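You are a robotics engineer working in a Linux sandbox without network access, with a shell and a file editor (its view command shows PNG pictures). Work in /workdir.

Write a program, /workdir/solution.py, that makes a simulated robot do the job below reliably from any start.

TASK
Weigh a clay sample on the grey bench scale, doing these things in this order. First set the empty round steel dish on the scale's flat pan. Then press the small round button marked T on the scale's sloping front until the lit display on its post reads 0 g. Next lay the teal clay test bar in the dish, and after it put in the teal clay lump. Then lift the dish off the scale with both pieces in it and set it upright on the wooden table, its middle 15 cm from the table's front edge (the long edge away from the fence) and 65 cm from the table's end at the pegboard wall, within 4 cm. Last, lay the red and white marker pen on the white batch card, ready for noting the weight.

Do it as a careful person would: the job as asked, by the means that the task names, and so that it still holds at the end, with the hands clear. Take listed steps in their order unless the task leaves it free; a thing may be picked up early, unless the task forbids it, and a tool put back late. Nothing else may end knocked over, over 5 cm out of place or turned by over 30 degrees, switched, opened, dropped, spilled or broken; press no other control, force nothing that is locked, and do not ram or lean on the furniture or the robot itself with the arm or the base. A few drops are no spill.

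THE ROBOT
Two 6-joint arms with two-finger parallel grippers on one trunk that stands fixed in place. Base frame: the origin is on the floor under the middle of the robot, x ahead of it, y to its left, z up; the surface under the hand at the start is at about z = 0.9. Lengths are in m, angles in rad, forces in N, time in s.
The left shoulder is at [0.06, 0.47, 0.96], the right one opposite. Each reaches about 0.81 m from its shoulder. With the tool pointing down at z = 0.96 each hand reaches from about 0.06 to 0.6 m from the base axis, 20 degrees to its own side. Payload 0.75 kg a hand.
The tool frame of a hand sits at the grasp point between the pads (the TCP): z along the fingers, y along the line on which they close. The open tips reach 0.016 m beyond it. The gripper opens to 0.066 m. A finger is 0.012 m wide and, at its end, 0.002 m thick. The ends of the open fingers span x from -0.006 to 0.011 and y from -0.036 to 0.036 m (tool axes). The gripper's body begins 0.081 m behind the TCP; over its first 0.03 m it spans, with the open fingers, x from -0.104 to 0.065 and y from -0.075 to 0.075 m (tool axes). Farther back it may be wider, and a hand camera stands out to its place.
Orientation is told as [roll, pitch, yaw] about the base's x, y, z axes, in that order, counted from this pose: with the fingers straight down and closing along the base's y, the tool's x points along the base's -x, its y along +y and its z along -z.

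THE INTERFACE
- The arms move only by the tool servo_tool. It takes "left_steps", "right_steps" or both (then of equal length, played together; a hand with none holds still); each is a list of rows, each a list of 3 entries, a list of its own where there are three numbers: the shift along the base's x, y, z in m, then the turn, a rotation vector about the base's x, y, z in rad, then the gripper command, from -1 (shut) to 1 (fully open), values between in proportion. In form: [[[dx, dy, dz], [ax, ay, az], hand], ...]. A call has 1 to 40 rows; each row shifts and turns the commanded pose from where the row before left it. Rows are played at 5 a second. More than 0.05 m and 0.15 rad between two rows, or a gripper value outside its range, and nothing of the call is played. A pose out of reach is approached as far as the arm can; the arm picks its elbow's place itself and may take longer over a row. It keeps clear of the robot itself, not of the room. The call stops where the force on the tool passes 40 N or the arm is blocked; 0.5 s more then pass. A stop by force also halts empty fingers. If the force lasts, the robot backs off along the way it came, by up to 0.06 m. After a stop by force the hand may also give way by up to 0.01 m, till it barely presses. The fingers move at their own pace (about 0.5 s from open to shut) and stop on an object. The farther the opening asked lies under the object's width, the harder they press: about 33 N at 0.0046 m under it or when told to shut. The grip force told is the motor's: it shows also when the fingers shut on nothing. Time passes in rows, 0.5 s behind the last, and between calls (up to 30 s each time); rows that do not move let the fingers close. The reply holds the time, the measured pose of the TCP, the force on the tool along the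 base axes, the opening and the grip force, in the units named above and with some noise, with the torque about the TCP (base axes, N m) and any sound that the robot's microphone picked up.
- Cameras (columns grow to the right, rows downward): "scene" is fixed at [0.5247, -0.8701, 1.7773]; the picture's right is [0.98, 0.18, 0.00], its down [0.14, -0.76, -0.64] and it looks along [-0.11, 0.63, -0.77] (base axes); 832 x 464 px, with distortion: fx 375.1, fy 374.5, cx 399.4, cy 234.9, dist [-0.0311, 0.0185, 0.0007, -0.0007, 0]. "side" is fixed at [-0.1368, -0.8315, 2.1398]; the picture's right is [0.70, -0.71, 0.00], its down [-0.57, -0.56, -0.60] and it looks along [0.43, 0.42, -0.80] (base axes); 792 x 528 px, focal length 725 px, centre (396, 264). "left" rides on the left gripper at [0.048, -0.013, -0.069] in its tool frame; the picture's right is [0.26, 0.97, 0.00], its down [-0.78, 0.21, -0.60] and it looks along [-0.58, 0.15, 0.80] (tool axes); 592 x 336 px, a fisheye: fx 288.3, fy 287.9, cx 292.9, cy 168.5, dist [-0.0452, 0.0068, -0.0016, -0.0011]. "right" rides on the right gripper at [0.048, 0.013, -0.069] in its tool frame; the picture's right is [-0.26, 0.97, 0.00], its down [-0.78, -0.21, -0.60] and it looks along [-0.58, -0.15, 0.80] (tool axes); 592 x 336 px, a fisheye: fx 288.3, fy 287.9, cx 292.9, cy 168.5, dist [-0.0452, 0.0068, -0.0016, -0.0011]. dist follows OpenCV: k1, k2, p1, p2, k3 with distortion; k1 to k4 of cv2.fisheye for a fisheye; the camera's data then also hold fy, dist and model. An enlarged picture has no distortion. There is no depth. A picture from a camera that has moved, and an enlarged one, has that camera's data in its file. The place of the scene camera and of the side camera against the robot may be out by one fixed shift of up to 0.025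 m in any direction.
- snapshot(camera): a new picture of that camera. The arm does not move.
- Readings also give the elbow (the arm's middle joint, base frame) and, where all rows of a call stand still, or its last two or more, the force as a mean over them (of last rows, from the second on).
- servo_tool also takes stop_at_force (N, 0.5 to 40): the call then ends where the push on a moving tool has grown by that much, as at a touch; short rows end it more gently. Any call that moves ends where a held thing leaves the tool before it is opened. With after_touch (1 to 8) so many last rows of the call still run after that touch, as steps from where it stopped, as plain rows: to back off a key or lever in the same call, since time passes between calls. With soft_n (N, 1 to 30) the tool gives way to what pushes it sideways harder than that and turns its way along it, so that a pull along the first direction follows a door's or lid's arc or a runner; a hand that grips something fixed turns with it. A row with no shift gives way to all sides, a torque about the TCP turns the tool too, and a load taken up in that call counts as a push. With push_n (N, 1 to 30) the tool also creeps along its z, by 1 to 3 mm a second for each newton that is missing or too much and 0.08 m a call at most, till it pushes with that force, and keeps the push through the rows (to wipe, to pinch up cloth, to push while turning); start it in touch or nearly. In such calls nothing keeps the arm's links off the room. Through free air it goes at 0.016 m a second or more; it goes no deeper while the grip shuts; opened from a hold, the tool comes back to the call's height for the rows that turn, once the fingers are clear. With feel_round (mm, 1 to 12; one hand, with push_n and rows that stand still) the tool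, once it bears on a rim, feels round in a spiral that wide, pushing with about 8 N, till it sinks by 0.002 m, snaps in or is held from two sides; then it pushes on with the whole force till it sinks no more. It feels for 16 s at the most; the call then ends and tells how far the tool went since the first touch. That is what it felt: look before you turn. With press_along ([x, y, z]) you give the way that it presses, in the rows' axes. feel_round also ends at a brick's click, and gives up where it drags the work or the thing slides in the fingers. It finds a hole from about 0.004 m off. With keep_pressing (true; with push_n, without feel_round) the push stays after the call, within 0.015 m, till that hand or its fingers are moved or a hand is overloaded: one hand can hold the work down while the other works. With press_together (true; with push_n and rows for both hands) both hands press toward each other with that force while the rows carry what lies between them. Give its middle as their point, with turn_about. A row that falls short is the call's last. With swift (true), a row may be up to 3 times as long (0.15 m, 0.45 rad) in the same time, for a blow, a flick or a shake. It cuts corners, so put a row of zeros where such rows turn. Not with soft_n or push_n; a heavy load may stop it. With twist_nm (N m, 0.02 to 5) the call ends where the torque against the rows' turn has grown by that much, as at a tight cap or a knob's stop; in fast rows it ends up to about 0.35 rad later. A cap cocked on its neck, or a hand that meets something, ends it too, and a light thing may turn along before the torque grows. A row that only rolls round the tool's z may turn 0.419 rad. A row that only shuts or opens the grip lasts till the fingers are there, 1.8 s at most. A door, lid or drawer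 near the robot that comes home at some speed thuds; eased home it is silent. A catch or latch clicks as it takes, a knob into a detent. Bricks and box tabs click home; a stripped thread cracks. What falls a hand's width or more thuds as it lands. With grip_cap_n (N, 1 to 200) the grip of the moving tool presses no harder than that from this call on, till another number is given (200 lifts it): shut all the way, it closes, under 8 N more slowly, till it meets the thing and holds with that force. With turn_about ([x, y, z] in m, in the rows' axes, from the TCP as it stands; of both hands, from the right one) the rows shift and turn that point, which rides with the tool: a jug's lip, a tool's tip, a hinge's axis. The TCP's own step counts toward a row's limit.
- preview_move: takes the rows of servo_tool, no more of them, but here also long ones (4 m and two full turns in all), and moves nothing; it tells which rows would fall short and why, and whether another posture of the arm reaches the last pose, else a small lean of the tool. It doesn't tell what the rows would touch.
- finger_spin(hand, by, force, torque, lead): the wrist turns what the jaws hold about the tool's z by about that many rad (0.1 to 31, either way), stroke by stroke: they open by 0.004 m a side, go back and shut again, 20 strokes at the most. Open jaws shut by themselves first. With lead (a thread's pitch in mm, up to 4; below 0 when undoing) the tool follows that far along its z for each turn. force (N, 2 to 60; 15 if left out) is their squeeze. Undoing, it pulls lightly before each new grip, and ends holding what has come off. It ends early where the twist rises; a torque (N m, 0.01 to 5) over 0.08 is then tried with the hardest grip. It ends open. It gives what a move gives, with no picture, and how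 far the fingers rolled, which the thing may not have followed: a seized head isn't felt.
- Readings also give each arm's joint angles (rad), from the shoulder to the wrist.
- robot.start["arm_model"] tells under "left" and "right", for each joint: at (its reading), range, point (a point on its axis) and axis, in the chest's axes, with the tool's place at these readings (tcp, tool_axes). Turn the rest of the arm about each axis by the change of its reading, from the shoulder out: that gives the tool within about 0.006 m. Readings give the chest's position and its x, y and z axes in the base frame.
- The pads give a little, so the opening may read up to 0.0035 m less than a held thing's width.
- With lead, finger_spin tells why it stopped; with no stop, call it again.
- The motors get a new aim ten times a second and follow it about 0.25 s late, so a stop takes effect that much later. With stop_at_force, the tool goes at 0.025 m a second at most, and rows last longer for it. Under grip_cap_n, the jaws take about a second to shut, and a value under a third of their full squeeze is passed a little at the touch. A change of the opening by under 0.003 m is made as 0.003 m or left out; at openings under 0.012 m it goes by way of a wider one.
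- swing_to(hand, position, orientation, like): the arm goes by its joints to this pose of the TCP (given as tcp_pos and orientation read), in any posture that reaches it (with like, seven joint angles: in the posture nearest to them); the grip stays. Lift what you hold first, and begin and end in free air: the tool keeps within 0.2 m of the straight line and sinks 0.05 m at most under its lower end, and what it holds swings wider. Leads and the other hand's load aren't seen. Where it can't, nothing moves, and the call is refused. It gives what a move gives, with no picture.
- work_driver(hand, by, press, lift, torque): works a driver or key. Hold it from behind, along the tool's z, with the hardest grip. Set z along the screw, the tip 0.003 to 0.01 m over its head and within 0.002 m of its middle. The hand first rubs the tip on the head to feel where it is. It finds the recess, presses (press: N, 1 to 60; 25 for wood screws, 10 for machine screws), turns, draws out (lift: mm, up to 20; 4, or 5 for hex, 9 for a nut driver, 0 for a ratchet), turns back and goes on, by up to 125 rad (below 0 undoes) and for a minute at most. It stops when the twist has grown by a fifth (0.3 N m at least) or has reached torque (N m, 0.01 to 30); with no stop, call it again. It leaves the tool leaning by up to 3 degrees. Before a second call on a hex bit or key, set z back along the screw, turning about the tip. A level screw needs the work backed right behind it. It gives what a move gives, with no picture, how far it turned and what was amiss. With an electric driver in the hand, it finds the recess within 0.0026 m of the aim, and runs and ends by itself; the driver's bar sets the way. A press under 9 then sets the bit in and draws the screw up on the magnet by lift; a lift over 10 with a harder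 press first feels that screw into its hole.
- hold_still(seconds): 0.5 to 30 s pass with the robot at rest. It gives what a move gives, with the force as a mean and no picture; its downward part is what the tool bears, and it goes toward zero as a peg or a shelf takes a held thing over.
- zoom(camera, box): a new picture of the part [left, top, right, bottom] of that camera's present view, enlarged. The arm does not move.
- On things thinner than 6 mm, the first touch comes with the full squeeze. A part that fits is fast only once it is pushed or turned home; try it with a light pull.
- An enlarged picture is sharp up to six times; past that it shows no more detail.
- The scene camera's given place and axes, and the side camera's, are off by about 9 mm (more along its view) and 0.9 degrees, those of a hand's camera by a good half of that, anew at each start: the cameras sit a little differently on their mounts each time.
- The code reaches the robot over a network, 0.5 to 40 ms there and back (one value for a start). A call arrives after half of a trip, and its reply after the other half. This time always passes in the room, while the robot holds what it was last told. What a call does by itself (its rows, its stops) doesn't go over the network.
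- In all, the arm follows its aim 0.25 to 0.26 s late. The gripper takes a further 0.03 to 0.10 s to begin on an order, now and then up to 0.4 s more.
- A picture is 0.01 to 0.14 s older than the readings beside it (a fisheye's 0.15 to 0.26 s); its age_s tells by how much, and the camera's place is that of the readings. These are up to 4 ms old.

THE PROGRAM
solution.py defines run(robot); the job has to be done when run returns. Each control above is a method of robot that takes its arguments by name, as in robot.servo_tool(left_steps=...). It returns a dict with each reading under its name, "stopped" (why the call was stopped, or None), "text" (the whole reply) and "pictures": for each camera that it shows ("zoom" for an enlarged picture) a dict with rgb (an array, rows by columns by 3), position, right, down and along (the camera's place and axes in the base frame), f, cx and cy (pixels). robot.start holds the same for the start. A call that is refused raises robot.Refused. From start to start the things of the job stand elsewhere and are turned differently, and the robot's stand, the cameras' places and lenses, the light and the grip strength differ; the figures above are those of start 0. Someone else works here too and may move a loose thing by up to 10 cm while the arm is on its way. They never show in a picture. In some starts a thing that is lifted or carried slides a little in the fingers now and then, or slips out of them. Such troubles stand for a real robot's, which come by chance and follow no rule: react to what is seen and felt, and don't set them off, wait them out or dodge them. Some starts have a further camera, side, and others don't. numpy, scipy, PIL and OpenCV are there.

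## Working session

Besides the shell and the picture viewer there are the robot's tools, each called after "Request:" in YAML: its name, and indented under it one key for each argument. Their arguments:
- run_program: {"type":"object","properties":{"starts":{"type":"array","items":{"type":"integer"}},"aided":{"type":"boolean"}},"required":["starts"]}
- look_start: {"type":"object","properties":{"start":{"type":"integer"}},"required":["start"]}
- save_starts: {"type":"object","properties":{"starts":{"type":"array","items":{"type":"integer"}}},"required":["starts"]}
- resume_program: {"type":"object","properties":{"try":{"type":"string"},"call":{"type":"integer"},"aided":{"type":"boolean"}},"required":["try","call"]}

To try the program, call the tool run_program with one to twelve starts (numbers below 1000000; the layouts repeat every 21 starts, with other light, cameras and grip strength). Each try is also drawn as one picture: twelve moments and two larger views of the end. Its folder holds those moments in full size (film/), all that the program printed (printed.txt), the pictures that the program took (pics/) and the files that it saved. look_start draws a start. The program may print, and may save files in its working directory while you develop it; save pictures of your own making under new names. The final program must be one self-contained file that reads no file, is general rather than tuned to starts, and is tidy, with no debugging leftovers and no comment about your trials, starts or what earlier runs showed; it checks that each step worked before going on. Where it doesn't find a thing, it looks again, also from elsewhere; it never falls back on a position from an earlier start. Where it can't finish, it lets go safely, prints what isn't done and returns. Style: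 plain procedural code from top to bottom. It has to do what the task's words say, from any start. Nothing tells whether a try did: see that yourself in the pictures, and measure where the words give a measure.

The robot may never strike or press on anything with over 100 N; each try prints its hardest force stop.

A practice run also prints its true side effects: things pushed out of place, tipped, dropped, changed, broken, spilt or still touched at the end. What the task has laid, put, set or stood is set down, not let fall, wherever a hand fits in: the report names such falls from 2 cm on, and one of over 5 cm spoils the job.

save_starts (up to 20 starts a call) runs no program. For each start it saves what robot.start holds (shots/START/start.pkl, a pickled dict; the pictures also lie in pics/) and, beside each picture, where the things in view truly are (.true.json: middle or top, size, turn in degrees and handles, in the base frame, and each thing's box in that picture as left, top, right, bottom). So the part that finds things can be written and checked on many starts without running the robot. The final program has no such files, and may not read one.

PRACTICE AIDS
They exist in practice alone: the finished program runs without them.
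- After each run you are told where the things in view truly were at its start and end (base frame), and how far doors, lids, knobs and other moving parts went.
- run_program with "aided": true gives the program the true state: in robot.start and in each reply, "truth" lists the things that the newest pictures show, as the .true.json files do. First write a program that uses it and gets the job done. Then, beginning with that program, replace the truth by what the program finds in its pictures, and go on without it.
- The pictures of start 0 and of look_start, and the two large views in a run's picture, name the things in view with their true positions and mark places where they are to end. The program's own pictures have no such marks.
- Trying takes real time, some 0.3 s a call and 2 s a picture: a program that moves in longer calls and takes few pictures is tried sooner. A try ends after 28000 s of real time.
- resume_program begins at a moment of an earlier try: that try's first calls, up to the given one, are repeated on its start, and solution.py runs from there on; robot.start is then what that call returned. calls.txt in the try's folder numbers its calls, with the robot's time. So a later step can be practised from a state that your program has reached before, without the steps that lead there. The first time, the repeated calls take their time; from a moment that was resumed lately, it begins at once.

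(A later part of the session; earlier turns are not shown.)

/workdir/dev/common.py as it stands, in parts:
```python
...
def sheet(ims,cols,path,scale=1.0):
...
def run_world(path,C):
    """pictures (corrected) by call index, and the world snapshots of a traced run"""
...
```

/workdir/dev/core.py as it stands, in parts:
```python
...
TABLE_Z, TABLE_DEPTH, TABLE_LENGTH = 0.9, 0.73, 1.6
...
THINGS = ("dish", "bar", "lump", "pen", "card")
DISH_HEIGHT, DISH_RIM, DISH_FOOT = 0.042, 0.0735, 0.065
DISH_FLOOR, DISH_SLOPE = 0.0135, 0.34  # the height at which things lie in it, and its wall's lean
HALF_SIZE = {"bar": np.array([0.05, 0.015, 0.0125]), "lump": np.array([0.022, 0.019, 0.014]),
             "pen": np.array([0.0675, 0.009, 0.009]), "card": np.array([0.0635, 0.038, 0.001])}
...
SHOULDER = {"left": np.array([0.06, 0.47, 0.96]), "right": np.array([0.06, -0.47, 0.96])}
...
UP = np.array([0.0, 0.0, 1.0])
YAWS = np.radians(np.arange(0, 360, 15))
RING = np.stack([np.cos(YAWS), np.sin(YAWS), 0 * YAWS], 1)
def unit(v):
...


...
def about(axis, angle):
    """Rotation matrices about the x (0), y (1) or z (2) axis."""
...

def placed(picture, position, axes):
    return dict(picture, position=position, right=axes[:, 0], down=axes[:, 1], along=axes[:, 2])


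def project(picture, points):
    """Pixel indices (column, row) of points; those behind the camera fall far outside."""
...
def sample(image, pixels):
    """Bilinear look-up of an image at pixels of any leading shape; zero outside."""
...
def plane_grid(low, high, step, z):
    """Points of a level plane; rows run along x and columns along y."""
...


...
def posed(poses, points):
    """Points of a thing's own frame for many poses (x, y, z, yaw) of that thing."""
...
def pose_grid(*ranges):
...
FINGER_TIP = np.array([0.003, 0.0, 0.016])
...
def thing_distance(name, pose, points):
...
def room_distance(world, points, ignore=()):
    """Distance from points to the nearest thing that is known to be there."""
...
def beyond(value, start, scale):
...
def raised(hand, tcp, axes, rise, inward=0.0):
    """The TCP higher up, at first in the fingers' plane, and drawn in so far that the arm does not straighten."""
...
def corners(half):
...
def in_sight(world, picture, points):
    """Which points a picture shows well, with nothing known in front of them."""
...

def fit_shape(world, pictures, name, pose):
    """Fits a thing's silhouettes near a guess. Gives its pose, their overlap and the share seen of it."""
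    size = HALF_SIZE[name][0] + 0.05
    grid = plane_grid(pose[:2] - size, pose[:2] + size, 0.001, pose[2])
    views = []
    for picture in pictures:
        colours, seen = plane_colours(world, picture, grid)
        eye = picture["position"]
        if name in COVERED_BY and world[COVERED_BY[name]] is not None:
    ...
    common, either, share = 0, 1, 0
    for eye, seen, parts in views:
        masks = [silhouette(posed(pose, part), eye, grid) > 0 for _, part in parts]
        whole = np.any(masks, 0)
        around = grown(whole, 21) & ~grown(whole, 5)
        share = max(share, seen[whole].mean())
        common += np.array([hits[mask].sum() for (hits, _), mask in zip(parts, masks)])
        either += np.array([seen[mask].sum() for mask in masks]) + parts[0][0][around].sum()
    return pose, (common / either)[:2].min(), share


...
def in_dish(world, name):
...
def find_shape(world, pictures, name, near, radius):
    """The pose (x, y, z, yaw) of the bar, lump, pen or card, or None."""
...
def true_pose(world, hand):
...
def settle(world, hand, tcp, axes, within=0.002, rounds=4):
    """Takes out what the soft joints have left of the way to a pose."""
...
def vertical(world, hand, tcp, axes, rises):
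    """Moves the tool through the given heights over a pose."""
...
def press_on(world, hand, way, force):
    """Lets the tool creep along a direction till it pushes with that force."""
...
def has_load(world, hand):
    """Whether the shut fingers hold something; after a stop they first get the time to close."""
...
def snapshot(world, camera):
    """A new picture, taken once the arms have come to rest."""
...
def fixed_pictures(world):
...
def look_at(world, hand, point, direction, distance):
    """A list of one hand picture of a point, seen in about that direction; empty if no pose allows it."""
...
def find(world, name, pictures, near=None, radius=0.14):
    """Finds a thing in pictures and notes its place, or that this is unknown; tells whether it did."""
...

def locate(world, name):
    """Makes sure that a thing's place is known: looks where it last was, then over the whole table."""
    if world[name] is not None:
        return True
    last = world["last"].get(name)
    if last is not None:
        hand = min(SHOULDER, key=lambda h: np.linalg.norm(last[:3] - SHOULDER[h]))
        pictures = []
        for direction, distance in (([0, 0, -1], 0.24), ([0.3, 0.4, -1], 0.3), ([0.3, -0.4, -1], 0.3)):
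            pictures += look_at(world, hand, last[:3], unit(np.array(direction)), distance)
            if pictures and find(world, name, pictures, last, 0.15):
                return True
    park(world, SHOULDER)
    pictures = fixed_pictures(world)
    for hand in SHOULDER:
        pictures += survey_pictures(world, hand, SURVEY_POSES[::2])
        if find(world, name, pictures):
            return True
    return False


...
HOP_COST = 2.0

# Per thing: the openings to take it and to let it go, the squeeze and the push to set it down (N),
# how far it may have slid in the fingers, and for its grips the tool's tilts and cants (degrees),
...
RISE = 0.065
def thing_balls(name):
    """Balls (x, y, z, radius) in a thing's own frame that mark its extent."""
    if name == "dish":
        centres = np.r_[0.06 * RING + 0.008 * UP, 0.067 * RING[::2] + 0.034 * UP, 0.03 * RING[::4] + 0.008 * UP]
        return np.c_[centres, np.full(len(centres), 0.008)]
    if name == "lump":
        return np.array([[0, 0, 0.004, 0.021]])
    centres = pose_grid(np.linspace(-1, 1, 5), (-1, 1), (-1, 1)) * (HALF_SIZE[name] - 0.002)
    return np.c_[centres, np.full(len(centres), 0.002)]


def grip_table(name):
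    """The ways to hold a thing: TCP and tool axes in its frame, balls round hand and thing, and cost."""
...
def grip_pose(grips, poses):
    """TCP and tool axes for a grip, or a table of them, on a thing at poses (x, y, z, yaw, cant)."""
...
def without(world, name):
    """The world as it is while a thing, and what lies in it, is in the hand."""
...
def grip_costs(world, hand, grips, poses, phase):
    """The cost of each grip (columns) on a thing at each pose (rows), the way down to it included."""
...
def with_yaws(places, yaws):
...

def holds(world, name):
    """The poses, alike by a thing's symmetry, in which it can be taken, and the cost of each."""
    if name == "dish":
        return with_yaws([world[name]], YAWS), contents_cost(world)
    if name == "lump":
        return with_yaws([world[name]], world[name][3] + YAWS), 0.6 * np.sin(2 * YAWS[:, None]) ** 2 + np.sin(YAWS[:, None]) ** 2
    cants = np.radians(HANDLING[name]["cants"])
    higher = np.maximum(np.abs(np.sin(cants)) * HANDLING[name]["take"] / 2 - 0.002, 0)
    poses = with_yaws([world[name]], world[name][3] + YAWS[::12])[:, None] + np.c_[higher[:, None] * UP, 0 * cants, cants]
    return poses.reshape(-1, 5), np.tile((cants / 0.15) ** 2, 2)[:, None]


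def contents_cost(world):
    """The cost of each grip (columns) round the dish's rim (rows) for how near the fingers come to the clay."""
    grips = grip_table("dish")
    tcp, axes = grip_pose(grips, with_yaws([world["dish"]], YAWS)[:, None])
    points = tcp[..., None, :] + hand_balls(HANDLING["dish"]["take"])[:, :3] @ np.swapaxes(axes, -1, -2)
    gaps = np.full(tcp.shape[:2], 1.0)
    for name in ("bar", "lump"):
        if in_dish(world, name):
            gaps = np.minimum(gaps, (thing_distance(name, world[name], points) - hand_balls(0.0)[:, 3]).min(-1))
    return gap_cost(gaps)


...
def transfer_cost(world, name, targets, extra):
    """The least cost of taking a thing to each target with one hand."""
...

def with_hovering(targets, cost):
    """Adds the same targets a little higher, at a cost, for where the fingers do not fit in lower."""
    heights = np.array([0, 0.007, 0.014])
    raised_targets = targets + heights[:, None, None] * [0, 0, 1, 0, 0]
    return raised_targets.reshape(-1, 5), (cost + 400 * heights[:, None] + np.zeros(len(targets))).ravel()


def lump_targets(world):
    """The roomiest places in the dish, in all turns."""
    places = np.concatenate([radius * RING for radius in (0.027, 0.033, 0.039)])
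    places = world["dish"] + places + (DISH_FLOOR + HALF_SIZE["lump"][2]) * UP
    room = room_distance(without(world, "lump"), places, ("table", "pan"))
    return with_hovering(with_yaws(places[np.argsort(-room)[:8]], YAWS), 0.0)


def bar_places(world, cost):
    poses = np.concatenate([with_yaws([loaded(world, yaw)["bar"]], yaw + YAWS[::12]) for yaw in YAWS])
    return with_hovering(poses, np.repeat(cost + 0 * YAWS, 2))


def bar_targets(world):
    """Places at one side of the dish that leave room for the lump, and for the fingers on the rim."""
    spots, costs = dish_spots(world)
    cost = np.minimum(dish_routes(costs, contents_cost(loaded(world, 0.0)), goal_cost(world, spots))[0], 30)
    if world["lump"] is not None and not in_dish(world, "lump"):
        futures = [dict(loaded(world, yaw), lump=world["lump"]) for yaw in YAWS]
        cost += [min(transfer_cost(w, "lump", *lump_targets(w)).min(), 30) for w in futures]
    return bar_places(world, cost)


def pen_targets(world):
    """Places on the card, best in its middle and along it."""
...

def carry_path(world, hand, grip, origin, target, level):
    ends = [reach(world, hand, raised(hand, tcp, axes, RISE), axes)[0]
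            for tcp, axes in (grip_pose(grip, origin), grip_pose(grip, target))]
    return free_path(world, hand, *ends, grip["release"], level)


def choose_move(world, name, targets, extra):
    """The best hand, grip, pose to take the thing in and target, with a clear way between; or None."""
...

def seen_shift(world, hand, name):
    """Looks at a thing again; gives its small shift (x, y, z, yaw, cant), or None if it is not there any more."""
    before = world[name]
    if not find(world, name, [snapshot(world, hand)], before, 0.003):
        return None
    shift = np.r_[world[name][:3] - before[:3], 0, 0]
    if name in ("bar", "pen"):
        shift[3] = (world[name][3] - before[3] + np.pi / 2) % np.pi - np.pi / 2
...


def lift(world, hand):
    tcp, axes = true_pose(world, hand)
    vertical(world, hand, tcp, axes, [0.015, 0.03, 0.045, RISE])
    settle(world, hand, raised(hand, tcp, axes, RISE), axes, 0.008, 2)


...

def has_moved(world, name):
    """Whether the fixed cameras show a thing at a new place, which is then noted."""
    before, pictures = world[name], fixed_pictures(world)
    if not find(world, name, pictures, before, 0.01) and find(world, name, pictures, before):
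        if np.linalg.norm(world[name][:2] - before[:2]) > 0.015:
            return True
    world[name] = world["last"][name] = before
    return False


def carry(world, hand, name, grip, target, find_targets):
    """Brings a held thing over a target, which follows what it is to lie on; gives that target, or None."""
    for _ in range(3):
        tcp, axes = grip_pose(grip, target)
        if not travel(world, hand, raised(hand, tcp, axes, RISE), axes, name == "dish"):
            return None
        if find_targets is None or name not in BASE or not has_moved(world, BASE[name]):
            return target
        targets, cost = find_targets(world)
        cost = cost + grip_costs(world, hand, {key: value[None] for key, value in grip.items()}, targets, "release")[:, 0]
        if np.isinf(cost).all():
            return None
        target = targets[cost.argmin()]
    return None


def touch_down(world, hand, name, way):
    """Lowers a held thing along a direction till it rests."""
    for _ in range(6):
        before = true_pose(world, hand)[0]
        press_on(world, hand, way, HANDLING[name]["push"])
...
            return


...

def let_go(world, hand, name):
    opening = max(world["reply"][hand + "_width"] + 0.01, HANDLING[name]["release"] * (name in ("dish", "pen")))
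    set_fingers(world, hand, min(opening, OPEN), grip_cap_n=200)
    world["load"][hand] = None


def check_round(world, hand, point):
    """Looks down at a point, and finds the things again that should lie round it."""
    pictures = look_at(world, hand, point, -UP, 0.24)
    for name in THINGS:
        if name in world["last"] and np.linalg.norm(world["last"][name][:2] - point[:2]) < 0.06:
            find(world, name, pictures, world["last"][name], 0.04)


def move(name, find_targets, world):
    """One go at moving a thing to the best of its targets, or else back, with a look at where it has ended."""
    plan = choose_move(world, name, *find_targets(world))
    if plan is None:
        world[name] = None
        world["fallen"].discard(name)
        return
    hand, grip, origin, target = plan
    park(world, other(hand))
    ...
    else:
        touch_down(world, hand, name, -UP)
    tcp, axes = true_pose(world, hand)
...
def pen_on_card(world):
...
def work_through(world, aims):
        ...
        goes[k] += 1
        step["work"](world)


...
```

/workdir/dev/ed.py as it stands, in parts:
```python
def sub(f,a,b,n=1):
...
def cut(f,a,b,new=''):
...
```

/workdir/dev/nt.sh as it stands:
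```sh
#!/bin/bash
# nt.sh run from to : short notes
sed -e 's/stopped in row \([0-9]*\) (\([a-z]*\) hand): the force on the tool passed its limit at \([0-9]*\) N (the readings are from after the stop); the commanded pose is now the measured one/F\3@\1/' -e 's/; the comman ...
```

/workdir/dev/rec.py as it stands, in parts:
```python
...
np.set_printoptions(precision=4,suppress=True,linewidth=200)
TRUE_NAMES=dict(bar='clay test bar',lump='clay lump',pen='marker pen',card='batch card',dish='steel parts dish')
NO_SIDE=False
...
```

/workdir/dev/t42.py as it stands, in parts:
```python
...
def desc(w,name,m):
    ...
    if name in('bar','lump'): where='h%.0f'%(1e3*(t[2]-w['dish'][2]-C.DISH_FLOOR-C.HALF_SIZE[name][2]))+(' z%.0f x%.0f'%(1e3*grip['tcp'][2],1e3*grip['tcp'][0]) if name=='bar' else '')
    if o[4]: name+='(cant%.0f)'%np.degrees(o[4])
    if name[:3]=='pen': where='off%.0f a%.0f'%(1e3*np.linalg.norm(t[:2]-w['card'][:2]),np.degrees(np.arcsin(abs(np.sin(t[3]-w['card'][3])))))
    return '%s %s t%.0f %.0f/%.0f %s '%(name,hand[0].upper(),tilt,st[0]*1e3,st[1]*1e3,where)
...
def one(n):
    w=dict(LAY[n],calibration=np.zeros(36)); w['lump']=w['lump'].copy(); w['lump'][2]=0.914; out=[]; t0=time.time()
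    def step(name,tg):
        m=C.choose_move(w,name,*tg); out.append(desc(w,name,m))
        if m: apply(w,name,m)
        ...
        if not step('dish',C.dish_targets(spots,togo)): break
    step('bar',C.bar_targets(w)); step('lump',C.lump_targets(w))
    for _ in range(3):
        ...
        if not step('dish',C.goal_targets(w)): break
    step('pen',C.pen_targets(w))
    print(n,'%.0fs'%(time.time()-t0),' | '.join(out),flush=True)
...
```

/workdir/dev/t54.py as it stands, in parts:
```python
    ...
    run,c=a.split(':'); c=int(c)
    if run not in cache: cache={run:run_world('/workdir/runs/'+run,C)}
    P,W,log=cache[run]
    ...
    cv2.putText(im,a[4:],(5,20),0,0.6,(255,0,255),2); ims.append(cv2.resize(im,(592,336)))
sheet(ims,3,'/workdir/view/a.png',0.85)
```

```bash
cd /workdir/dev; ./nt.sh 020_start0 55 110; echo; ./nt.sh 020_start4 135;  echo; ./nt.sh 020_start7 95;
```

```text
55  find (from 55) dish [0.5319 0.0825 0.9 ] err mm [-3.1 5.5]
55  find (from 55) bar [ 0.6041 -0.5148 0.9125 0.8838] err mm [2.1 4.2] yaw -2
55  find (from 55) lump [ 0.366 -0.6039 0.914 1.3088] err mm [4. 4.1] yaw 16
55  find (from 55) pen [ 0.5547 -0.6156 0.909 2.9034] err mm [3.7 4.4] yaw 0
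55  find (from 55) card [ 0.6969 -0.5255 0.901 1.4557] err mm [3.9 6.5] yaw 0
55  look_round (from 0) scale [ 0.4792 -0.2545 0.0026] front 0.2660000000000002 end 0.6870000000000013 clutter [[ 0.756 -0.703 0.0525 0.085 ]]
55  choose_move (from 55) dish right tilt 40 roll 0 tcp [0.0012 0.0702 0.0333] stretch 0.572/0.380 from [0.5319 0.0825 0.9 1.5708 0. ] to [ 0.4792 -0.
59  find (from 59) dish None
64  find (from 64) dish [0.5343 0.0807 0.9 ] err mm [-0.7 3.7]
64  choose_move (from 64) dish right tilt 40 roll 0 tcp [0.0012 0.0702 0.0333] stretch 0.572/0.380 from [0.5343 0.0807 0.9 1.5708 0. ] to [ 0.4792 -0.
68  find (from 68) dish None
73  find (from 73) dish [0.5347 0.0806 0.9 ] err mm [-0.3 3.6]
73  choose_move (from 73) dish right tilt 40 roll 0 tcp [0.0012 0.0702 0.0333] stretch 0.572/0.380 from [0.5347 0.0806 0.9 1.5708 0. ] to [ 0.4792 -0.
77  find (from 77) dish None
82  find (from 82) dish [0.5346 0.0805 0.9 ] err mm [-0.4 3.5]
82  choose_move (from 82) dish right tilt 40 roll 0 tcp [0.0012 0.0702 0.0333] stretch 0.572/0.380 from [0.5346 0.0805 0.9 1.5708 0. ] to [ 0.4792 -0.
86  find (from 86) dish None
91  find (from 91) dish [0.5344 0.0808 0.9 ] err mm [-0.6 3.8]
91  choose_move (from 91) dish right tilt 40 roll 0 tcp [0.0012 0.0702 0.0333] stretch 0.572/0.380 from [0.5344 0.0808 0.9 1.5708 0. ] to [ 0.4792 -0.
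95  find (from 95) dish None
100  find (from 100) dish [0.5346 0.0809 0.9 ] err mm [-0.4 3.9]
100  choose_move (from 100) dish right tilt 40 roll 0 tcp [0.0012 0.0702 0.0333] stretch 0.572/0.380 from [0.5346 0.0809 0.9 1.5708 0. ] to [ 0.4792 -
104  find (from 104) dish None
109  find (from 109) dish [0.5344 0.0804 0.9 ] err mm [-0.6 3.4]
109  choose_move (from 109) dish right tilt 40 roll 0 tcp [0.0012 0.0702 0.0333] stretch 0.572/0.380 from [0.5344 0.0804 0.9 1.5708 0. ] to [ 0.4792 -

135  display_reads_zero (from 135) True
135  choose_move (from 135) bar right tilt 43 roll 0 tcp [-0.0158 0. 0.0157] stretch 0.497/0.582 from [ 0.679 -0.3011 0.9178 6.0997 0.2967] to [ 0.654
140  find (from 140) bar None
144  find (from 144) bar [ 0.6762 -0.3016 0.9125 2.8686] err mm [ 8.2 -3.6] yaw 0
144  choose_move (from 144) bar right tilt 43 roll 0 tcp [-0.0038 0. 0.0157] stretch 0.508/0.592 from [ 0.6762 -0.3016 0.9178 6.0102 0.2967] to [ 0.65
148  find (from 148) bar None
152  find (from 152) bar [ 0.6756 -0.3012 0.9125 2.879 ] err mm [ 7.6 -3.2] yaw 1
152  choose_move (from 152) bar right tilt 43 roll 0 tcp [-0.0038 0. 0.0157] stretch 0.507/0.592 from [ 0.6756 -0.3012 0.9178 6.0206 0.2967] to [ 0.65
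156  find (from 156) bar None
160  find (from 160) bar [ 0.6742 -0.3003 0.9125 2.8842] err mm [ 6.2 -2.3] yaw 1
160  choose_move (from 160) bar right tilt 43 roll 0 tcp [-0.0038 0. 0.0157] stretch 0.506/0.592 from [ 0.6742 -0.3003 0.9178 6.0257 0.2967] to [ 0.65
164  find (from 164) bar None
168  find (from 168) bar [ 0.6737 -0.3008 0.9125 2.8686] err mm [ 5.7 -2.8] yaw 0
168  choose_move (from 168) bar right tilt 43 roll 1 tcp [-0.0322 -0. 0.0116] stretch 0.470/0.587 from [ 0.6737 -0.3008 0.9211 6.0102 0.4363] to [ 0.6
175  find (from 175) bar [ 0.6747 -0.3027 0.9125 2.8619] err mm [ 6.7 -4.7] yaw -0
182  set_fingers (from 181) 0.000 -> 0.0324 force 12.1
183  STOPPED stopped in row 7 (right hand): the held thing left the tool
185  travel (from 185) False off mm [ 63. -150.9 -110.5] force [ 6. 1.7 -7.2]
191  find (from 191) bar [ 0.6726 -0.3028 0.9125 2.9201] err mm [ 7.6 -1.8] yaw 2
191  choose_move (from 191) bar right tilt 43 roll 0 tcp [-0.0158 0. 0.0157] stretch 0.492/0.582 from [ 0.6726 -0.3028 0.9178 6.0616 0.2967] to [ 0.65
195  find (from 195) bar None
199  find (from 199) bar [ 0.6731 -0.3042 0.9125 2.889 ] err mm [ 8.1 -3.2] yaw 1

99  !! heard click
106  display_reads_zero (from 106) True
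106  choose_move (from 106) bar right tilt 43 roll 1 tcp [-0.0322 -0. 0.0116] stretch 0.484/0.585 from [ 0.5867 -0.2402 0.9125 1.2019 0. ] to [ 0.5818
111  find (from 111) bar [ 0.5862 -0.244 0.9125 1.248 ] err mm [ 1.2 -7. ] yaw -1
115  set_fingers (from 114) 0.000 -> 0.0296 force 12.6
126  find (from 126) dish [ 0.5856 -0.0406 1.005 ] err mm [ 1.6 -8.6]
133  set_down (from 126) True z over -0.0011
140  find (from 140) dish [ 0.5929 -0.0196 1.005 ] err mm [ 1.9 -5.6]
140  find (from 140) bar [ 0.5933 -0.0236 1.031 0.338 ] err mm [ 3.3 -5.6] yaw 0
140  choose_move (from 140) lump NONE
143  find (from 143) lump [ 0.4881 -0.3762 0.914 0.4998] err mm [ 1.1 -4.2] yaw 29
143  choose_move (from 143) lump NONE
146  find (from 146) lump [ 0.4885 -0.3762 0.914 0.4 ] err mm [ 1.5 -4.2] yaw 23
146  choose_move (from 146) lump NONE
149  find (from 149) lump [ 0.489 -0.3767 0.914 0.3194] err mm [ 2. -4.7] yaw 18
149  choose_move (from 149) lump NONE
152  find (from 152) lump [ 0.4879 -0.3767 0.914 0.4864] err mm [ 0.9 -4.7] yaw 28
152  choose_move (from 152) lump NONE
155  find (from 155) lump [ 0.4883 -0.3764 0.914 0.2675] err mm [ 1.3 -4.4] yaw 15
155  choose_move (from 155) lump NONE
158  find (from 158) lump [ 0.4883 -0.3764 0.914 0.544 ] err mm [ 1.3 -4.4] yaw 31
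```

```bash
cd /workdir/dev; ./nt.sh 020_start14 115 150; echo; ./nt.sh 020_start17 115 150;  echo; ./nt.sh 020_start11 95;
```

```text
115  set_fingers (from 114) 0.000 -> 0.0000 force 25.2
124  !! heard click
131  display_reads_zero (from 131) True
131  choose_move (from 131) bar right tilt 43 roll 0 tcp [-0.0005 0. 0.0087] stretch 0.579/0.576 from [ 0.6325 -0.3392 0.9144 1.7189 -0.1571] to [ 0.6
137  find (from 137) bar None
141  find (from 141) bar [ 0.6324 -0.3397 0.9125 1.8133] err mm [6.4 5.3] yaw 1
141  choose_move (from 141) bar right tilt 43 roll 0 tcp [-0.0005 0. 0.0087] stretch 0.571/0.576 from [ 0.6324 -0.3397 0.9178 1.8133 -0.2967] to [ 0.6
145  find (from 145) bar None
149  find (from 149) bar [ 0.6324 -0.3391 0.9125 1.8082] err mm [6.4 5.9] yaw 1
149  choose_move (from 149) bar right tilt 43 roll 0 tcp [-0.0005 0. 0.0087] stretch 0.571/0.576 from [ 0.6324 -0.3391 0.9178 1.8082 -0.2967] to [ 0.6

118  find (from 118) dish [ 0.5893 -0.1203 1.005 ] err mm [8.3 7.7]
122  find_button (from 122) [ 0.4601 -0.1181 0.9665]
123  set_fingers (from 122) 0.000 -> 0.0000 force 22.9
127  !! heard click
134  display_reads_zero (from 134) True
134  choose_move (from 134) bar right tilt 43 roll 0 tcp [-0.0005 0. 0.0087] stretch 0.570/0.568 from [ 0.5871 -0.3904 0.9125 1.7955 0. ] to [ 0.5988 
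139  find (from 139) bar None
143  find (from 143) bar [ 0.5895 -0.3947 0.9125 1.7955] err mm [8.5 3.3] yaw 2
143  choose_move (from 143) bar right tilt 43 roll 0 tcp [-0.0005 0. 0.0087] stretch 0.551/0.568 from [ 0.5895 -0.3947 0.9125 4.9371 0. ] to [ 0.5988 
147  find (from 147) bar None

99  display_reads_zero (from 99) True
99  choose_move (from 99) bar right tilt 36 roll 0 tcp [-0.0004 0. 0.0091] stretch 0.416/0.558 from [ 0.5603 -0.3687 0.9144 5.9519 0.1571] to [ 0.5125
104  find (from 104) bar None
108  find (from 108) bar [ 0.5601 -0.3668 0.9125 2.759 ] err mm [-0.9 0.2] yaw 0
108  choose_move (from 108) bar right tilt 27 roll 0 tcp [0.0002 0. 0.0094] stretch 0.442/0.575 from [ 0.5601 -0.3668 0.9144 5.9006 0.1571] to [ 0.509
112  find (from 112) bar [ 0.5576 -0.3658 0.9125 2.7383] err mm [-3.4 1.2] yaw -1
116  set_fingers (from 115) 0.000 -> 0.0296 force 13.8
125  find (from 125) dish [ 0.5177 -0.079 1.005 ] err mm [ 2.7 -0. ]
134  set_down (from 125) True z over -0.0042
142  find (from 142) dish [ 0.5296 -0.067 1.005 ] err mm [3.6 2. ]
142  find (from 142) bar [ 0.528 -0.0609 1.031 0.5412] err mm [2. 0.1] yaw 1
142  choose_move (from 142) lump right tilt 43 roll 1 tcp [-0.003 -0. 0.0021] stretch 0.265/0.569 from [ 0.3371 -0.3344 0.914 1.3344 0. ] to [ 0.5571 
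146  find (from 146) lump [ 0.3331 -0.3307 0.914 0.9133] err mm [ 0.1 -1.7] yaw 20
150  set_fingers (from 149) 0.000 -> 0.0377 force 14.4
151  STOPPED stopped in row 5 (right hand): the held thing left the tool
153  travel (from 153) False off mm [-200.5 -215.1 -135. ] force [ 1.6 0.8 -10.6]
159  find (from 159) lump [ 0.325 -0.3338 0.914 1.0976] err mm [-1. 0.2] yaw 19
159  choose_move (from 159) lump right tilt 43 roll 1 tcp [-0.003 -0. 0.0021] stretch 0.291/0.569 from [ 0.325 -0.3338 0.914 1.6212 0. ] to [ 0.5571 -
163  find (from 163) lump [ 0.3256 -0.3347 0.914 1.1014] err mm [-0.4 -0.7] yaw 19
167  set_fingers (from 166) 0.000 -> 0.0381 force 12.8
168  STOPPED stopped in row 6 (right hand): the held thing left the tool
169  travel (from 169) False off mm [-207.4 -220.3 -140.8] force [ 0.3 -0.4 -10.6]
175  find (from 175) lump [ 0.3179 -0.3424 0.914 -1.5968] err mm [-1.1 0.6] yaw 19
175  choose_move (from 175) lump right tilt 43 roll 1 tcp [-0.003 -0. 0.0021] stretch 0.308/0.569 from [ 0.3179 -0.3424 0.914 1.8066 0. ] to [ 0.5571 
178  find (from 178) lump [ 0.3188 -0.343 0.914 -1.5334] err mm [-0.2 -0. ] yaw 22
184  set_fingers (from 183) 0.000 -> 0.0340 force 13.6
194  find (from 194) dish [ 0.5278 -0.0673 1.005 ] err mm [1.8 1.7]
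201  set_down (from 194) True z over -0.0042
208  find (from 208) dish [ 0.5304 -0.069 1.005 ] err mm [ 1.4 -1. ]
208  find (from 208) bar [ 0.5218 -0.0609 1.031 0.6007] err mm [ 0.8 -0.9] yaw 1
208  find (from 208) lump [ 0.5623 -0.0924 1.0325 0. ] err mm [ 0.3 -3.4] yaw 21
208  choose_move (from 208) dish left tilt 47 roll 1 tcp [-0.0026 0.0684 0.0289] stretch 0.575/0.330 from [ 0.5304 -0.069 1.005 0. 0. ] to [0.422 0.23
213  find (from 213) dish [ 0.531 -0.0688 1.005 ] err mm [ 2. -0.8]
220  set_fingers (from 219) 0.000 -> 0.0054 force 27.7
228  set_down (from 224) True z over 0.0027
235  find (from 235) dish [0.4228 0.2352 0.9 ] err mm [0.8 0.2]
235  find (from 235) bar [0.4099 0.2339 0.926 1.42 ] err mm [ 0.9 -0.1] yaw 0
235  find (from 235) lump [0.4546 0.2431 0.9275 0.9728] err mm [-0.4 1.1] yaw 36
235  choose_move (from 235) pen right tilt 43 roll 0 tcp [-0.0478 0. 0.0102] stretch 0.575/0.571 from [ 0.6903 -0.4305 0.9123 7.6621 -0.2967] to [ 0.8
240  find (from 240) pen [ 0.6923 -0.4225 0.909 4.498 ] err mm [2.3 6.5] yaw -1
248  set_fingers (from 247) 0.000 -> 0.0180 force 21.7
256  find (from 256) card [ 0.8189 -0.4183 0.901 2.1387] err mm [-0.1 -2.3] yaw 1
262  set_down (from 256) True z over 0.0023
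269  find (from 269) pen [ 0.8055 -0.4111 0.909 3.1416] err mm [ 1.5 -3.1] yaw -1
269  find (from 269) card [ 0.8234 -0.4181 0.901 2.1272] err mm [ 0.4 -2.1] yaw -0
274  find (from 274) dish [0.4252 0.2286 0.9 ] err mm [ 3.2 -6.4]
274  find (from 274) pen [ 0.8045 -0.4112 0.909 3.1416] err mm [ 0.5 -3.2] yaw -1
274  find (from 274) card [ 0.823 -0.4176 0.901 2.1272] err mm [ 0. -1.6] yaw -0
```

```bash
cd /workdir/dev; export OMP_NUM_THREADS=1 OPENBLAS_NUM_THREADS=1; cat > t56.py <<'E'
from common import *
import core as C,sys
ims=[]; cache={}
for a in sys.argv[1:]:
    run,c=a.split(':'); c=int(c)
    if run not in cache: cache={run:run_world('/workdir/runs/'+run,C)}
    P,W,log=cache[run]
    p=P[c]; w=[w for w in W if w[0]>c][0][3]
    t=[t for r in log[:c+1] for t in r[2].get('truth',[]) if t['name']=='clay lump'][-1]
    x=w['last']['lump']; yaw=np.radians(t['yaw'])
    patch=C.plane_grid((-0.04,-0.04),(0.04,0.04),0.00025,0.0)
    g=np.r_[x[:2],0.911]+patch@C.about(2,yaw).T
    v=C.sample(p['rgb'],C.project(p,g)); v=np.clip((v/255.)**0.7*255,0,255).astype(np.uint8)
    s=C.unit(np.r_[x[:2],0.911]-p['position'])@C.about(2,yaw)
    cv2.putText(v,a[4:]+' %s'%np.round(s[:2],1),(5,15),0,0.45,(255,0,255),1); cv2.drawMarker(v,(160,160),(255,0,0)); ims.append(v)
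    print(a,{k:t[k] for k in t if k not in('name','box')})
sheet(ims,4,'/workdir/view/a.png',1)
E
python t56.py 020_start7:143 020_start11:146 020_start11:159 020_start11:175 019_start0:190 019_start8:132 019_start8:142 019_start8:147
```

```text
020_start7:143 {'centre': [0.487, -0.372, 0.909], 'size': [0.045, 0.038, 0.028], 'yaw': 180.0, 'tilt': 22, 'foot_top_z': [0.886, 0.932]}
020_start11:146 {'centre': [0.333, -0.329, 0.909], 'size': [0.045, 0.038, 0.028], 'yaw': 32.0, 'tilt': 22, 'foot_top_z': [0.886, 0.932]}
020_start11:159 {'centre': [0.326, -0.334, 0.909], 'size': [0.045, 0.038, 0.028], 'yaw': 44.0, 'tilt': 22, 'foot_top_z': [0.886, 0.932]}
020_start11:175 {'centre': [0.319, -0.343, 0.909], 'size': [0.045, 0.038, 0.028], 'yaw': 70.0, 'tilt': 22, 'foot_top_z': [0.886, 0.932]}
019_start0:190 {'centre': [0.362, -0.608, 0.909], 'size': [0.045, 0.038, 0.028], 'yaw': -121.0, 'tilt': 22, 'foot_top_z': [0.886, 0.932]}
019_start8:132 {'centre': [0.458, -0.293, 0.909], 'size': [0.045, 0.038, 0.028], 'yaw': -26.0, 'tilt': 22, 'foot_top_z': [0.886, 0.932]}
019_start8:142 {'centre': [0.458, -0.293, 0.909], 'size': [0.045, 0.038, 0.028], 'yaw': -26.0, 'tilt': 22, 'foot_top_z': [0.886, 0.932]}
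019_start8:147 {'centre': [0.458, -0.293, 0.909], 'size': [0.045, 0.038, 0.028], 'yaw': -26.0, 'tilt': 22, 'foot_top_z': [0.886, 0.932]}
```

View /workdir/view/a.png

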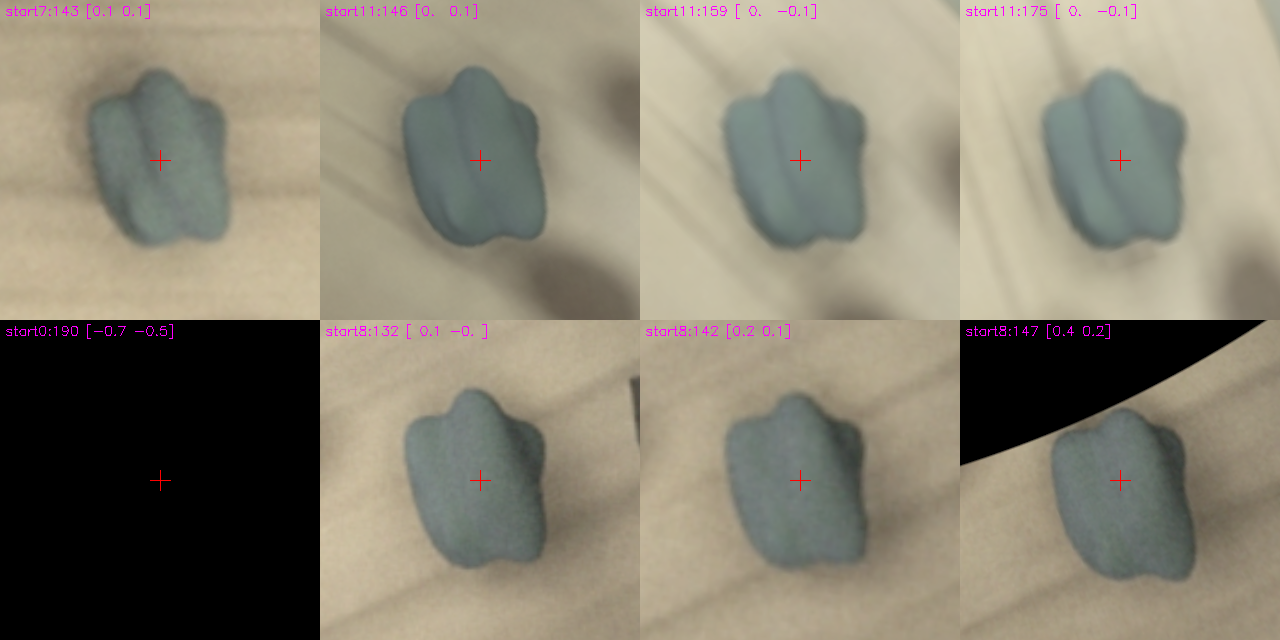

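```bash
cd /workdir/dev; export OMP_NUM_THREADS=1 OPENBLAS_NUM_THREADS=1; python - <<'E'
from ed import *
sub('00_head.py','"lump": np.array([0.022, 0.019, 0.014])','"lump": np.array([0.022, 0.018, 0.014])')
# narrow axis of the lump
sub('55_find.py','''def fit_shape(''','''def narrow_way(points):
    """The direction across which a patch of points is narrowest."""
    angles = np.radians(np.arange(0, 180, 3))
    across = points[:, :2] @ [-np.sin(angles), np.cos(angles)]
    return angles[np.ptp(np.percentile(across, (0.5, 99.5), 0), axis=0).argmin()]


def fit_shape(''')
sub('55_find.py','''    return pose, (common / either)[:2].min(), share
''','''    patch = (views[0][2][0][0] > 0.5) & (np.linalg.norm(grid - pose[:3], axis=-1) < 0.028)
    if name == "lump" and patch.any():
        pose = np.r_[pose[:3], narrow_way(grid[patch])]
    return pose, (common / either)[:2].min(), share
''')
cut('80_plan.py','# Per thing:','RISE =','''# Per thing: the openings to take it and to let it go, the squeeze and the push to set it down (N), and
# how far it may have slid in the fingers. For its grips: the offsets along it, the fingertips' gaps
# over what it stands on, and in degrees the tool's tilts, its cants and its turns off the narrow side.
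HANDLING = {"dish": dict(take=0.03, release=0.026, squeeze=200, push=5, slide=0.032,
                         offsets=(0,), gaps=(DISH_FLOOR + 0.003,), tilts=(-44, -36, -27, -15, 0, 15, 27, 36, 44)),
            "bar": dict(take=0.05, release=0.04, squeeze=15, push=2, slide=0.018,
                        offsets=(-0.024, -0.012, 0), gaps=(0.004, 0.011), tilts=(0, 15, 27, 36, 43),
                        cants=(-25, -17, -9, 0, 9, 17, 25), turns=(0,)),
            "lump": dict(take=0.058, release=0.046, squeeze=15, push=2, slide=0.018,
                         offsets=(0,), gaps=(0.003,), tilts=(0, 15, 27, 36, 43),
                         cants=(-17, -9, 0, 9, 17), turns=(-25, -12, 0, 12, 25, 90)),
            "pen": dict(take=0.036, release=0.032, squeeze=25, push=2, slide=0.03,
                        offsets=(-0.045, -0.03, -0.015, 0), gaps=(0.002,), tilts=(0, 15, 27, 36, 43),
                        cants=(-17, -12, -6, 0, 6, 12, 17), turns=(0,))}
''')
sub('80_plan.py','[[0, 0, 0.004, 0.021]]','[[0, 0, 0.003, 0.02]]')
cut('80_plan.py','def holds(','def contents_cost','''def holds(world, name):
    """The poses (rows) in which a thing can be taken, and their cost with each grip (columns)."""
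    if name == "dish":
        return with_yaws([world[name]], YAWS), contents_cost(world)
    how, grips, (_, half_width, top) = HANDLING[name], grip_table(name), HALF_SIZE[name]
    flip, off, cant = np.radians(pose_grid((0, 180), how["turns"], how["cants"])).T
    lean = np.abs(np.sin(cant))
    higher = np.maximum(lean * how["take"] / 2 - 0.002, 0)
    poses = np.c_[world[name][:3] + higher[:, None] * UP, world[name][3] + flip + off, cant]
    upper_tip = (grips["tcp"] + grips["axes"] @ FINGER_TIP)[:, 2] + (higher + lean * half_width)[:, None]
    cost = (cant / 0.15) ** 2 + 5 * np.sin(2 * off) ** 2 + 6 * np.sin(off) ** 2
    return poses, np.where(upper_tip < top - 0.005, cost[:, None], np.inf)


''')
cut('80_plan.py','def with_hovering','def bar_places','''def with_hovering(targets, cost):
    """Adds the same targets a little higher, at a cost, for where the fingers do not fit in lower."""
    heights = np.array([0, 0.007, 0.014, 0.022])
    raised_targets = targets + heights[:, None, None] * [0, 0, 1, 0, 0]
    return raised_targets.reshape(-1, 5), (cost + 400 * heights[:, None] + np.zeros(len(targets))).ravel()


def lump_targets(world, count=30):
    """The roomiest places in the dish, in all turns."""
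    places = np.concatenate([radius * RING for radius in (0.027, 0.033, 0.039)])
    places = world["dish"] + places + (DISH_FLOOR + HALF_SIZE["lump"][2]) * UP
    room = room_distance(without(world, "lump"), places, ("table", "pan"))
    best = np.argsort(-room)[:count]
    return with_hovering(with_yaws(places[best], YAWS), np.repeat(beyond(-room[best], -0.026, 0.003), len(YAWS)))


''')
sub('80_plan.py','*lump_targets(w))','*lump_targets(w, 6))')
sub('80_plan.py','''def carry_path(''','''def with_hops(world, name, targets, extra):
    """Where no grip does well at both ends, adds free places on the table at which to change the grip."""
    if name == "dish" or transfer_cost(world, name, targets, extra).min() < extra.min() + 2 * HOP_COST:
        return targets, extra
    grips, rest = grip_table(name), without(world, name)
    places = pose_grid(world["front"] + np.arange(0.08, 0.4, 0.07), world["scale"][1] + np.arange(-0.56, 0.5, 0.07),
                       [TABLE_Z + HALF_SIZE[name][2]])
    places = places[room_distance(rest, places, ["table"]) > HALF_SIZE[name][0] + 0.025]
    if world["card"] is not None:
        places = places[thing_distance("card", world["card"], places) > HALF_SIZE[name][0] + 0.01]
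    stops = with_yaws(places, YAWS)
    onward = np.full(len(stops), np.inf)
    for hand in SHOULDER:
        release = (grip_costs(rest, hand, grips, targets, "release") + extra[:, None]).min(0) + grips["cost"]
        if np.isfinite(release).any():
            onward = np.minimum(onward, (grip_costs(rest, hand, grips, stops, "take") + release).min(1))
    return np.r_[targets, stops], np.r_[extra, onward + HOP_COST]


def carry_path(''')
sub('85_act.py','plan = choose_move(world, name, *find_targets(world))','plan = choose_move(world, name, *with_hops(world, name, *find_targets(world)))')
cut('85_act.py','def seen_shift(','def lift(','''def has_moved(world, name):
    """Whether the fixed cameras show a thing at a new place, which is then noted."""
    before, pictures = world[name], fixed_pictures(world)
    if not find(world, name, pictures, before, 0.01) and find(world, name, pictures, before):
        if np.linalg.norm(world[name][:2] - before[:2]) > 0.015:
            return True
    world[name] = world["last"][name] = before
    return False


def seen_shift(world, hand, name):
    """Looks at a thing again; gives its small shift (x, y, z, yaw, cant), or None if it is not there any more."""
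    before, picture, shift = world[name], snapshot(world, hand), np.zeros(5)
    marks = before + DISH_RIM * RING + DISH_HEIGHT * UP if name == "dish" else posed(before, corners(HALF_SIZE[name]))
    if in_sight(world, picture, marks).mean() < 0.7:
        return None if has_moved(world, name) else shift
    if not find(world, name, [picture], before, 0.003):
        return None
    shift[:3] = world[name][:3] - before[:3]
    if name in ("bar", "pen"):
        shift[3] = (world[name][3] - before[3] + np.pi / 2) % np.pi - np.pi / 2
    return shift if np.linalg.norm(shift[:3]) < 0.012 and abs(shift[3]) < 0.2 else None


''')
s=open('/workdir/dev/parts/85_act.py').read()
i=s.rindex('def has_moved('); j=s.index('def carry(')
open('/workdir/dev/parts/85_act.py','w').write(s[:i]+s[j:])
cut('85_act.py','def touch_down(','def let_go','''def touch_down(world, hand, name):
    """Lowers a held thing till it rests."""
    for _ in range(6):
        before = true_pose(world, hand)[0]
        press_on(world, hand, -UP, HANDLING[name]["push"])
        if not has_load(world, hand) or np.linalg.norm(true_pose(world, hand)[0] - before) < 0.002:
            return


def set_down(world, hand, name, grip, target):
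    """Lowers a held thing on its target; if it meets something on the way, it is lifted again."""
    tcp, axes = grip_pose(grip, target)
    if not settle(world, hand, raised(hand, tcp, axes, 0.04), axes):
        settle(world, hand, tcp + 0.012 * UP, axes, 0.003, 2)
        touch_down(world, hand, name)
        if true_pose(world, hand)[0][2] - tcp[2] < HANDLING[name]["slide"]:
            return True
    vertical(world, hand, tcp, axes, [RISE])
    return False


''')
sub('85_act.py','touch_down(world, hand, name, -UP)','touch_down(world, hand, name)')
cut('85_act.py','def check_round(','def move(','')
sub('70_survey.py','''def locate(''','''def nearest_hand(point):
    return min(SHOULDER, key=lambda hand: np.linalg.norm(point[:3] - SHOULDER[hand]))


def check_round(world, hand, point):
    """Looks down at a point, and finds the things again that should lie round it."""
    pictures = look_at(world, hand, point[:3], -UP, 0.24)
    for name in THINGS:
        if pictures and name in world["last"] and np.linalg.norm(world["last"][name][:2] - point[:2]) < 0.06:
            find(world, name, pictures, world["last"][name], 0.04)


def locate(''')
sub('70_survey.py','''        hand = min(SHOULDER, key=lambda h: np.linalg.norm(last[:3] - SHOULDER[h]))
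''','')
sub('70_survey.py','pictures += look_at(world, hand, last[:3]','pictures += look_at(world, nearest_hand(last), last[:3]')
sub('90_job.py','''        step["work"](world)
''','''        if step["thing"]:
            check_round(world, nearest_hand(world[step["thing"]]), world[step["thing"]])
        if all(world[name] is not None for name in step["needs"]):
            step["work"](world)
''')
s=open('t42.py').read()
s=s.replace("m=C.choose_move(w,name,*tg);","m=C.choose_move(w,name,*C.with_hops(w,name,*tg));")
s=s.replace("    step('bar',C.bar_targets(w)); step('lump',C.lump_targets(w))","""    for name,tg in (('bar',C.bar_targets),('lump',C.lump_targets)):
        for _ in range(3):
            if C.in_dish(w,name) or not step(name,tg(w)): break""")
s=s.replace("    step('pen',C.pen_targets(w))","""    for _ in range(3):
        if C.pen_on_card(w) or not step('pen',C.pen_targets(w)): break""")
s=s.replace("    if o[4]: name+=","    if name!='dish' and t[2]<0.95 and (name!='pen' or np.linalg.norm(t[:2]-w['card'][:2])>0.05): where='HOP'\n    if name=='lump': name+='(%.0f)'%((np.degrees(o[3]-w['lump'][3])+90)%180-90)\n    if o[4]: name+=")
s=s.replace("if name[:3]=='pen': where","if name[:3]=='pen' and where!='HOP': where").replace("w['lump'][2]=0.914;","w['lump'][2]=0.914; w['lump'][3]+=0.14;")
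open('t42.py','w').write(s)
E
./build.sh; cat > t57.py <<'E'
from common import *
import core as C,sys
for run in ('020_start7','020_start11','019_start8','019_start0','020_start8','020_start20'):
    P,W,log=run_world('/workdir/runs/'+run,C); out=[]
    for n,fn,a,w in W:
        if fn=='find' and a[0]=='lump':
            w=dict(w,last=dict(w['last']))
            pics=[P[n]] if n>55 else [p for k,p in P.items() if 4<k<=55]
            if n>55 and P[n]['camera'] not in C.SHOULDER: continue
            t=[t for r in log[:n+1] for t in r[2].get('truth',[]) if t['name']=='clay lump'][-1]
            x=C.find_shape(w,pics,'lump',np.array(t['centre']),0.03)
            out.append('%d:%s'%(n,None if x is None else '%.0f'%((np.degrees(x[3])-t['yaw']+90)%180-90)))
    print(run,' '.join(out))
E
python t57.py
```

```text
020_start7 55:-24 143:9 146:9 149:6 152:9 155:9 158:9
020_start11 55:10 146:10 159:7 163:10 175:2 178:8 208:21 235:16
019_start8 55:17 132:14 142:8 147:11 159:5 164:11 177:8 182:8 194:8 199:11 209:5 214:11 226:5 230:11 255:13 289:15 324:18 354:17
019_start0 55:-2 190:4 207:12 210:3 213:15 216:15 219:15 222:27 225:15 228:21
020_start8 55:14 134:11 159:15 183:26
020_start20 54:-31 165:14 190:9 222:17
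```

```bash
cd /workdir/dev; ls; ls parts; wc -l parts/*; cat build.sh; cat nt.sh; ls ../runs | tail -20
```

```text
D.pkl
_w.py
build.sh
common.py
core.py
e1.py
e1b.py
ed.py
elib.py
exp1.py
exp2.py
exp3.py
fit.pkl
kin.py
layouts.pkl
lin.pkl
mkexp.py
nt.sh
parts
parts_v1
parts_v2
rec.py
reg.py
sh.py
t1.py
t10.py
t11.py
t12.py
t13.py
t14.py
t15.py
t16.py
t17.py
t18.py
t19.py
t2.py
t20.py
t21.py
t22.py
t23.py
t24.py
t25.py
t26.py
t27.py
t28.py
t29.py
t3.py
t30.py
t31.py
t4.py
t40.py
t41.py
t42.py
t43.py
t44.py
t45.py
t46.py
t47.py
t48.py
t49.py
t5.py
t50.py
t51.py
t52.py
t53.py
t54.py
t55.py
t56.py
t57.py
t6.py
t7.py
t8.py
t9.py
00_head.py
10_kin.py
20_cam.py
22_edges.py
25_scale.py
30_cal.py
50_clear.py
55_find.py
60_move.py
70_survey.py
80_plan.py
85_act.py
90_job.py
   30 parts/00_head.py
   82 parts/10_kin.py
   85 parts/20_cam.py
   58 parts/22_edges.py
   69 parts/25_scale.py
  206 parts/30_cal.py
  167 parts/50_clear.py
  284 parts/55_find.py
  136 parts/60_move.py
  136 parts/70_survey.py
  284 parts/80_plan.py
  205 parts/85_act.py
  104 parts/90_job.py
 1846 total
#!/bin/bash
cd /workdir/dev; cat parts/[0-9]*.py > core.py
if [ -n "$1" ]; then cat core.py "$@" > ../solution.py; fi
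#!/bin/bash
# nt.sh run from to : short notes
sed -e 's/stopped in row \([0-9]*\) (\([a-z]*\) hand): the force on the tool passed its limit at \([0-9]*\) N (the readings are from after the stop); the commanded pose is now the measured one/F\3@\1/' -e 's/; the commanded pose is now the measured one//' -e 's/ TRUE.*//' -e 's/ \+/ /g' -e 's/ deg \[[^]]*\]//' /workdir/runs/$1/notes.txt | awk -v a=${2:-0} -v b=${3:-9999} '$1>=a && $1<=b {$2=""; print}' | cut -c1-150 | grep -v "${4:-settle.*None\|set_fingers.*force 0\.[0-9]\|travel.*True\|press_on.*None\|has_moved.*False}"
012_start2
012_start8
013_start8
014_start8
015_start8
016_start2
017_start8
018_start2
019_start0
019_start4
019_start7
019_start8
020_start0
020_start11
020_start14
020_start17
020_start20
020_start4
020_start7
020_start8
```

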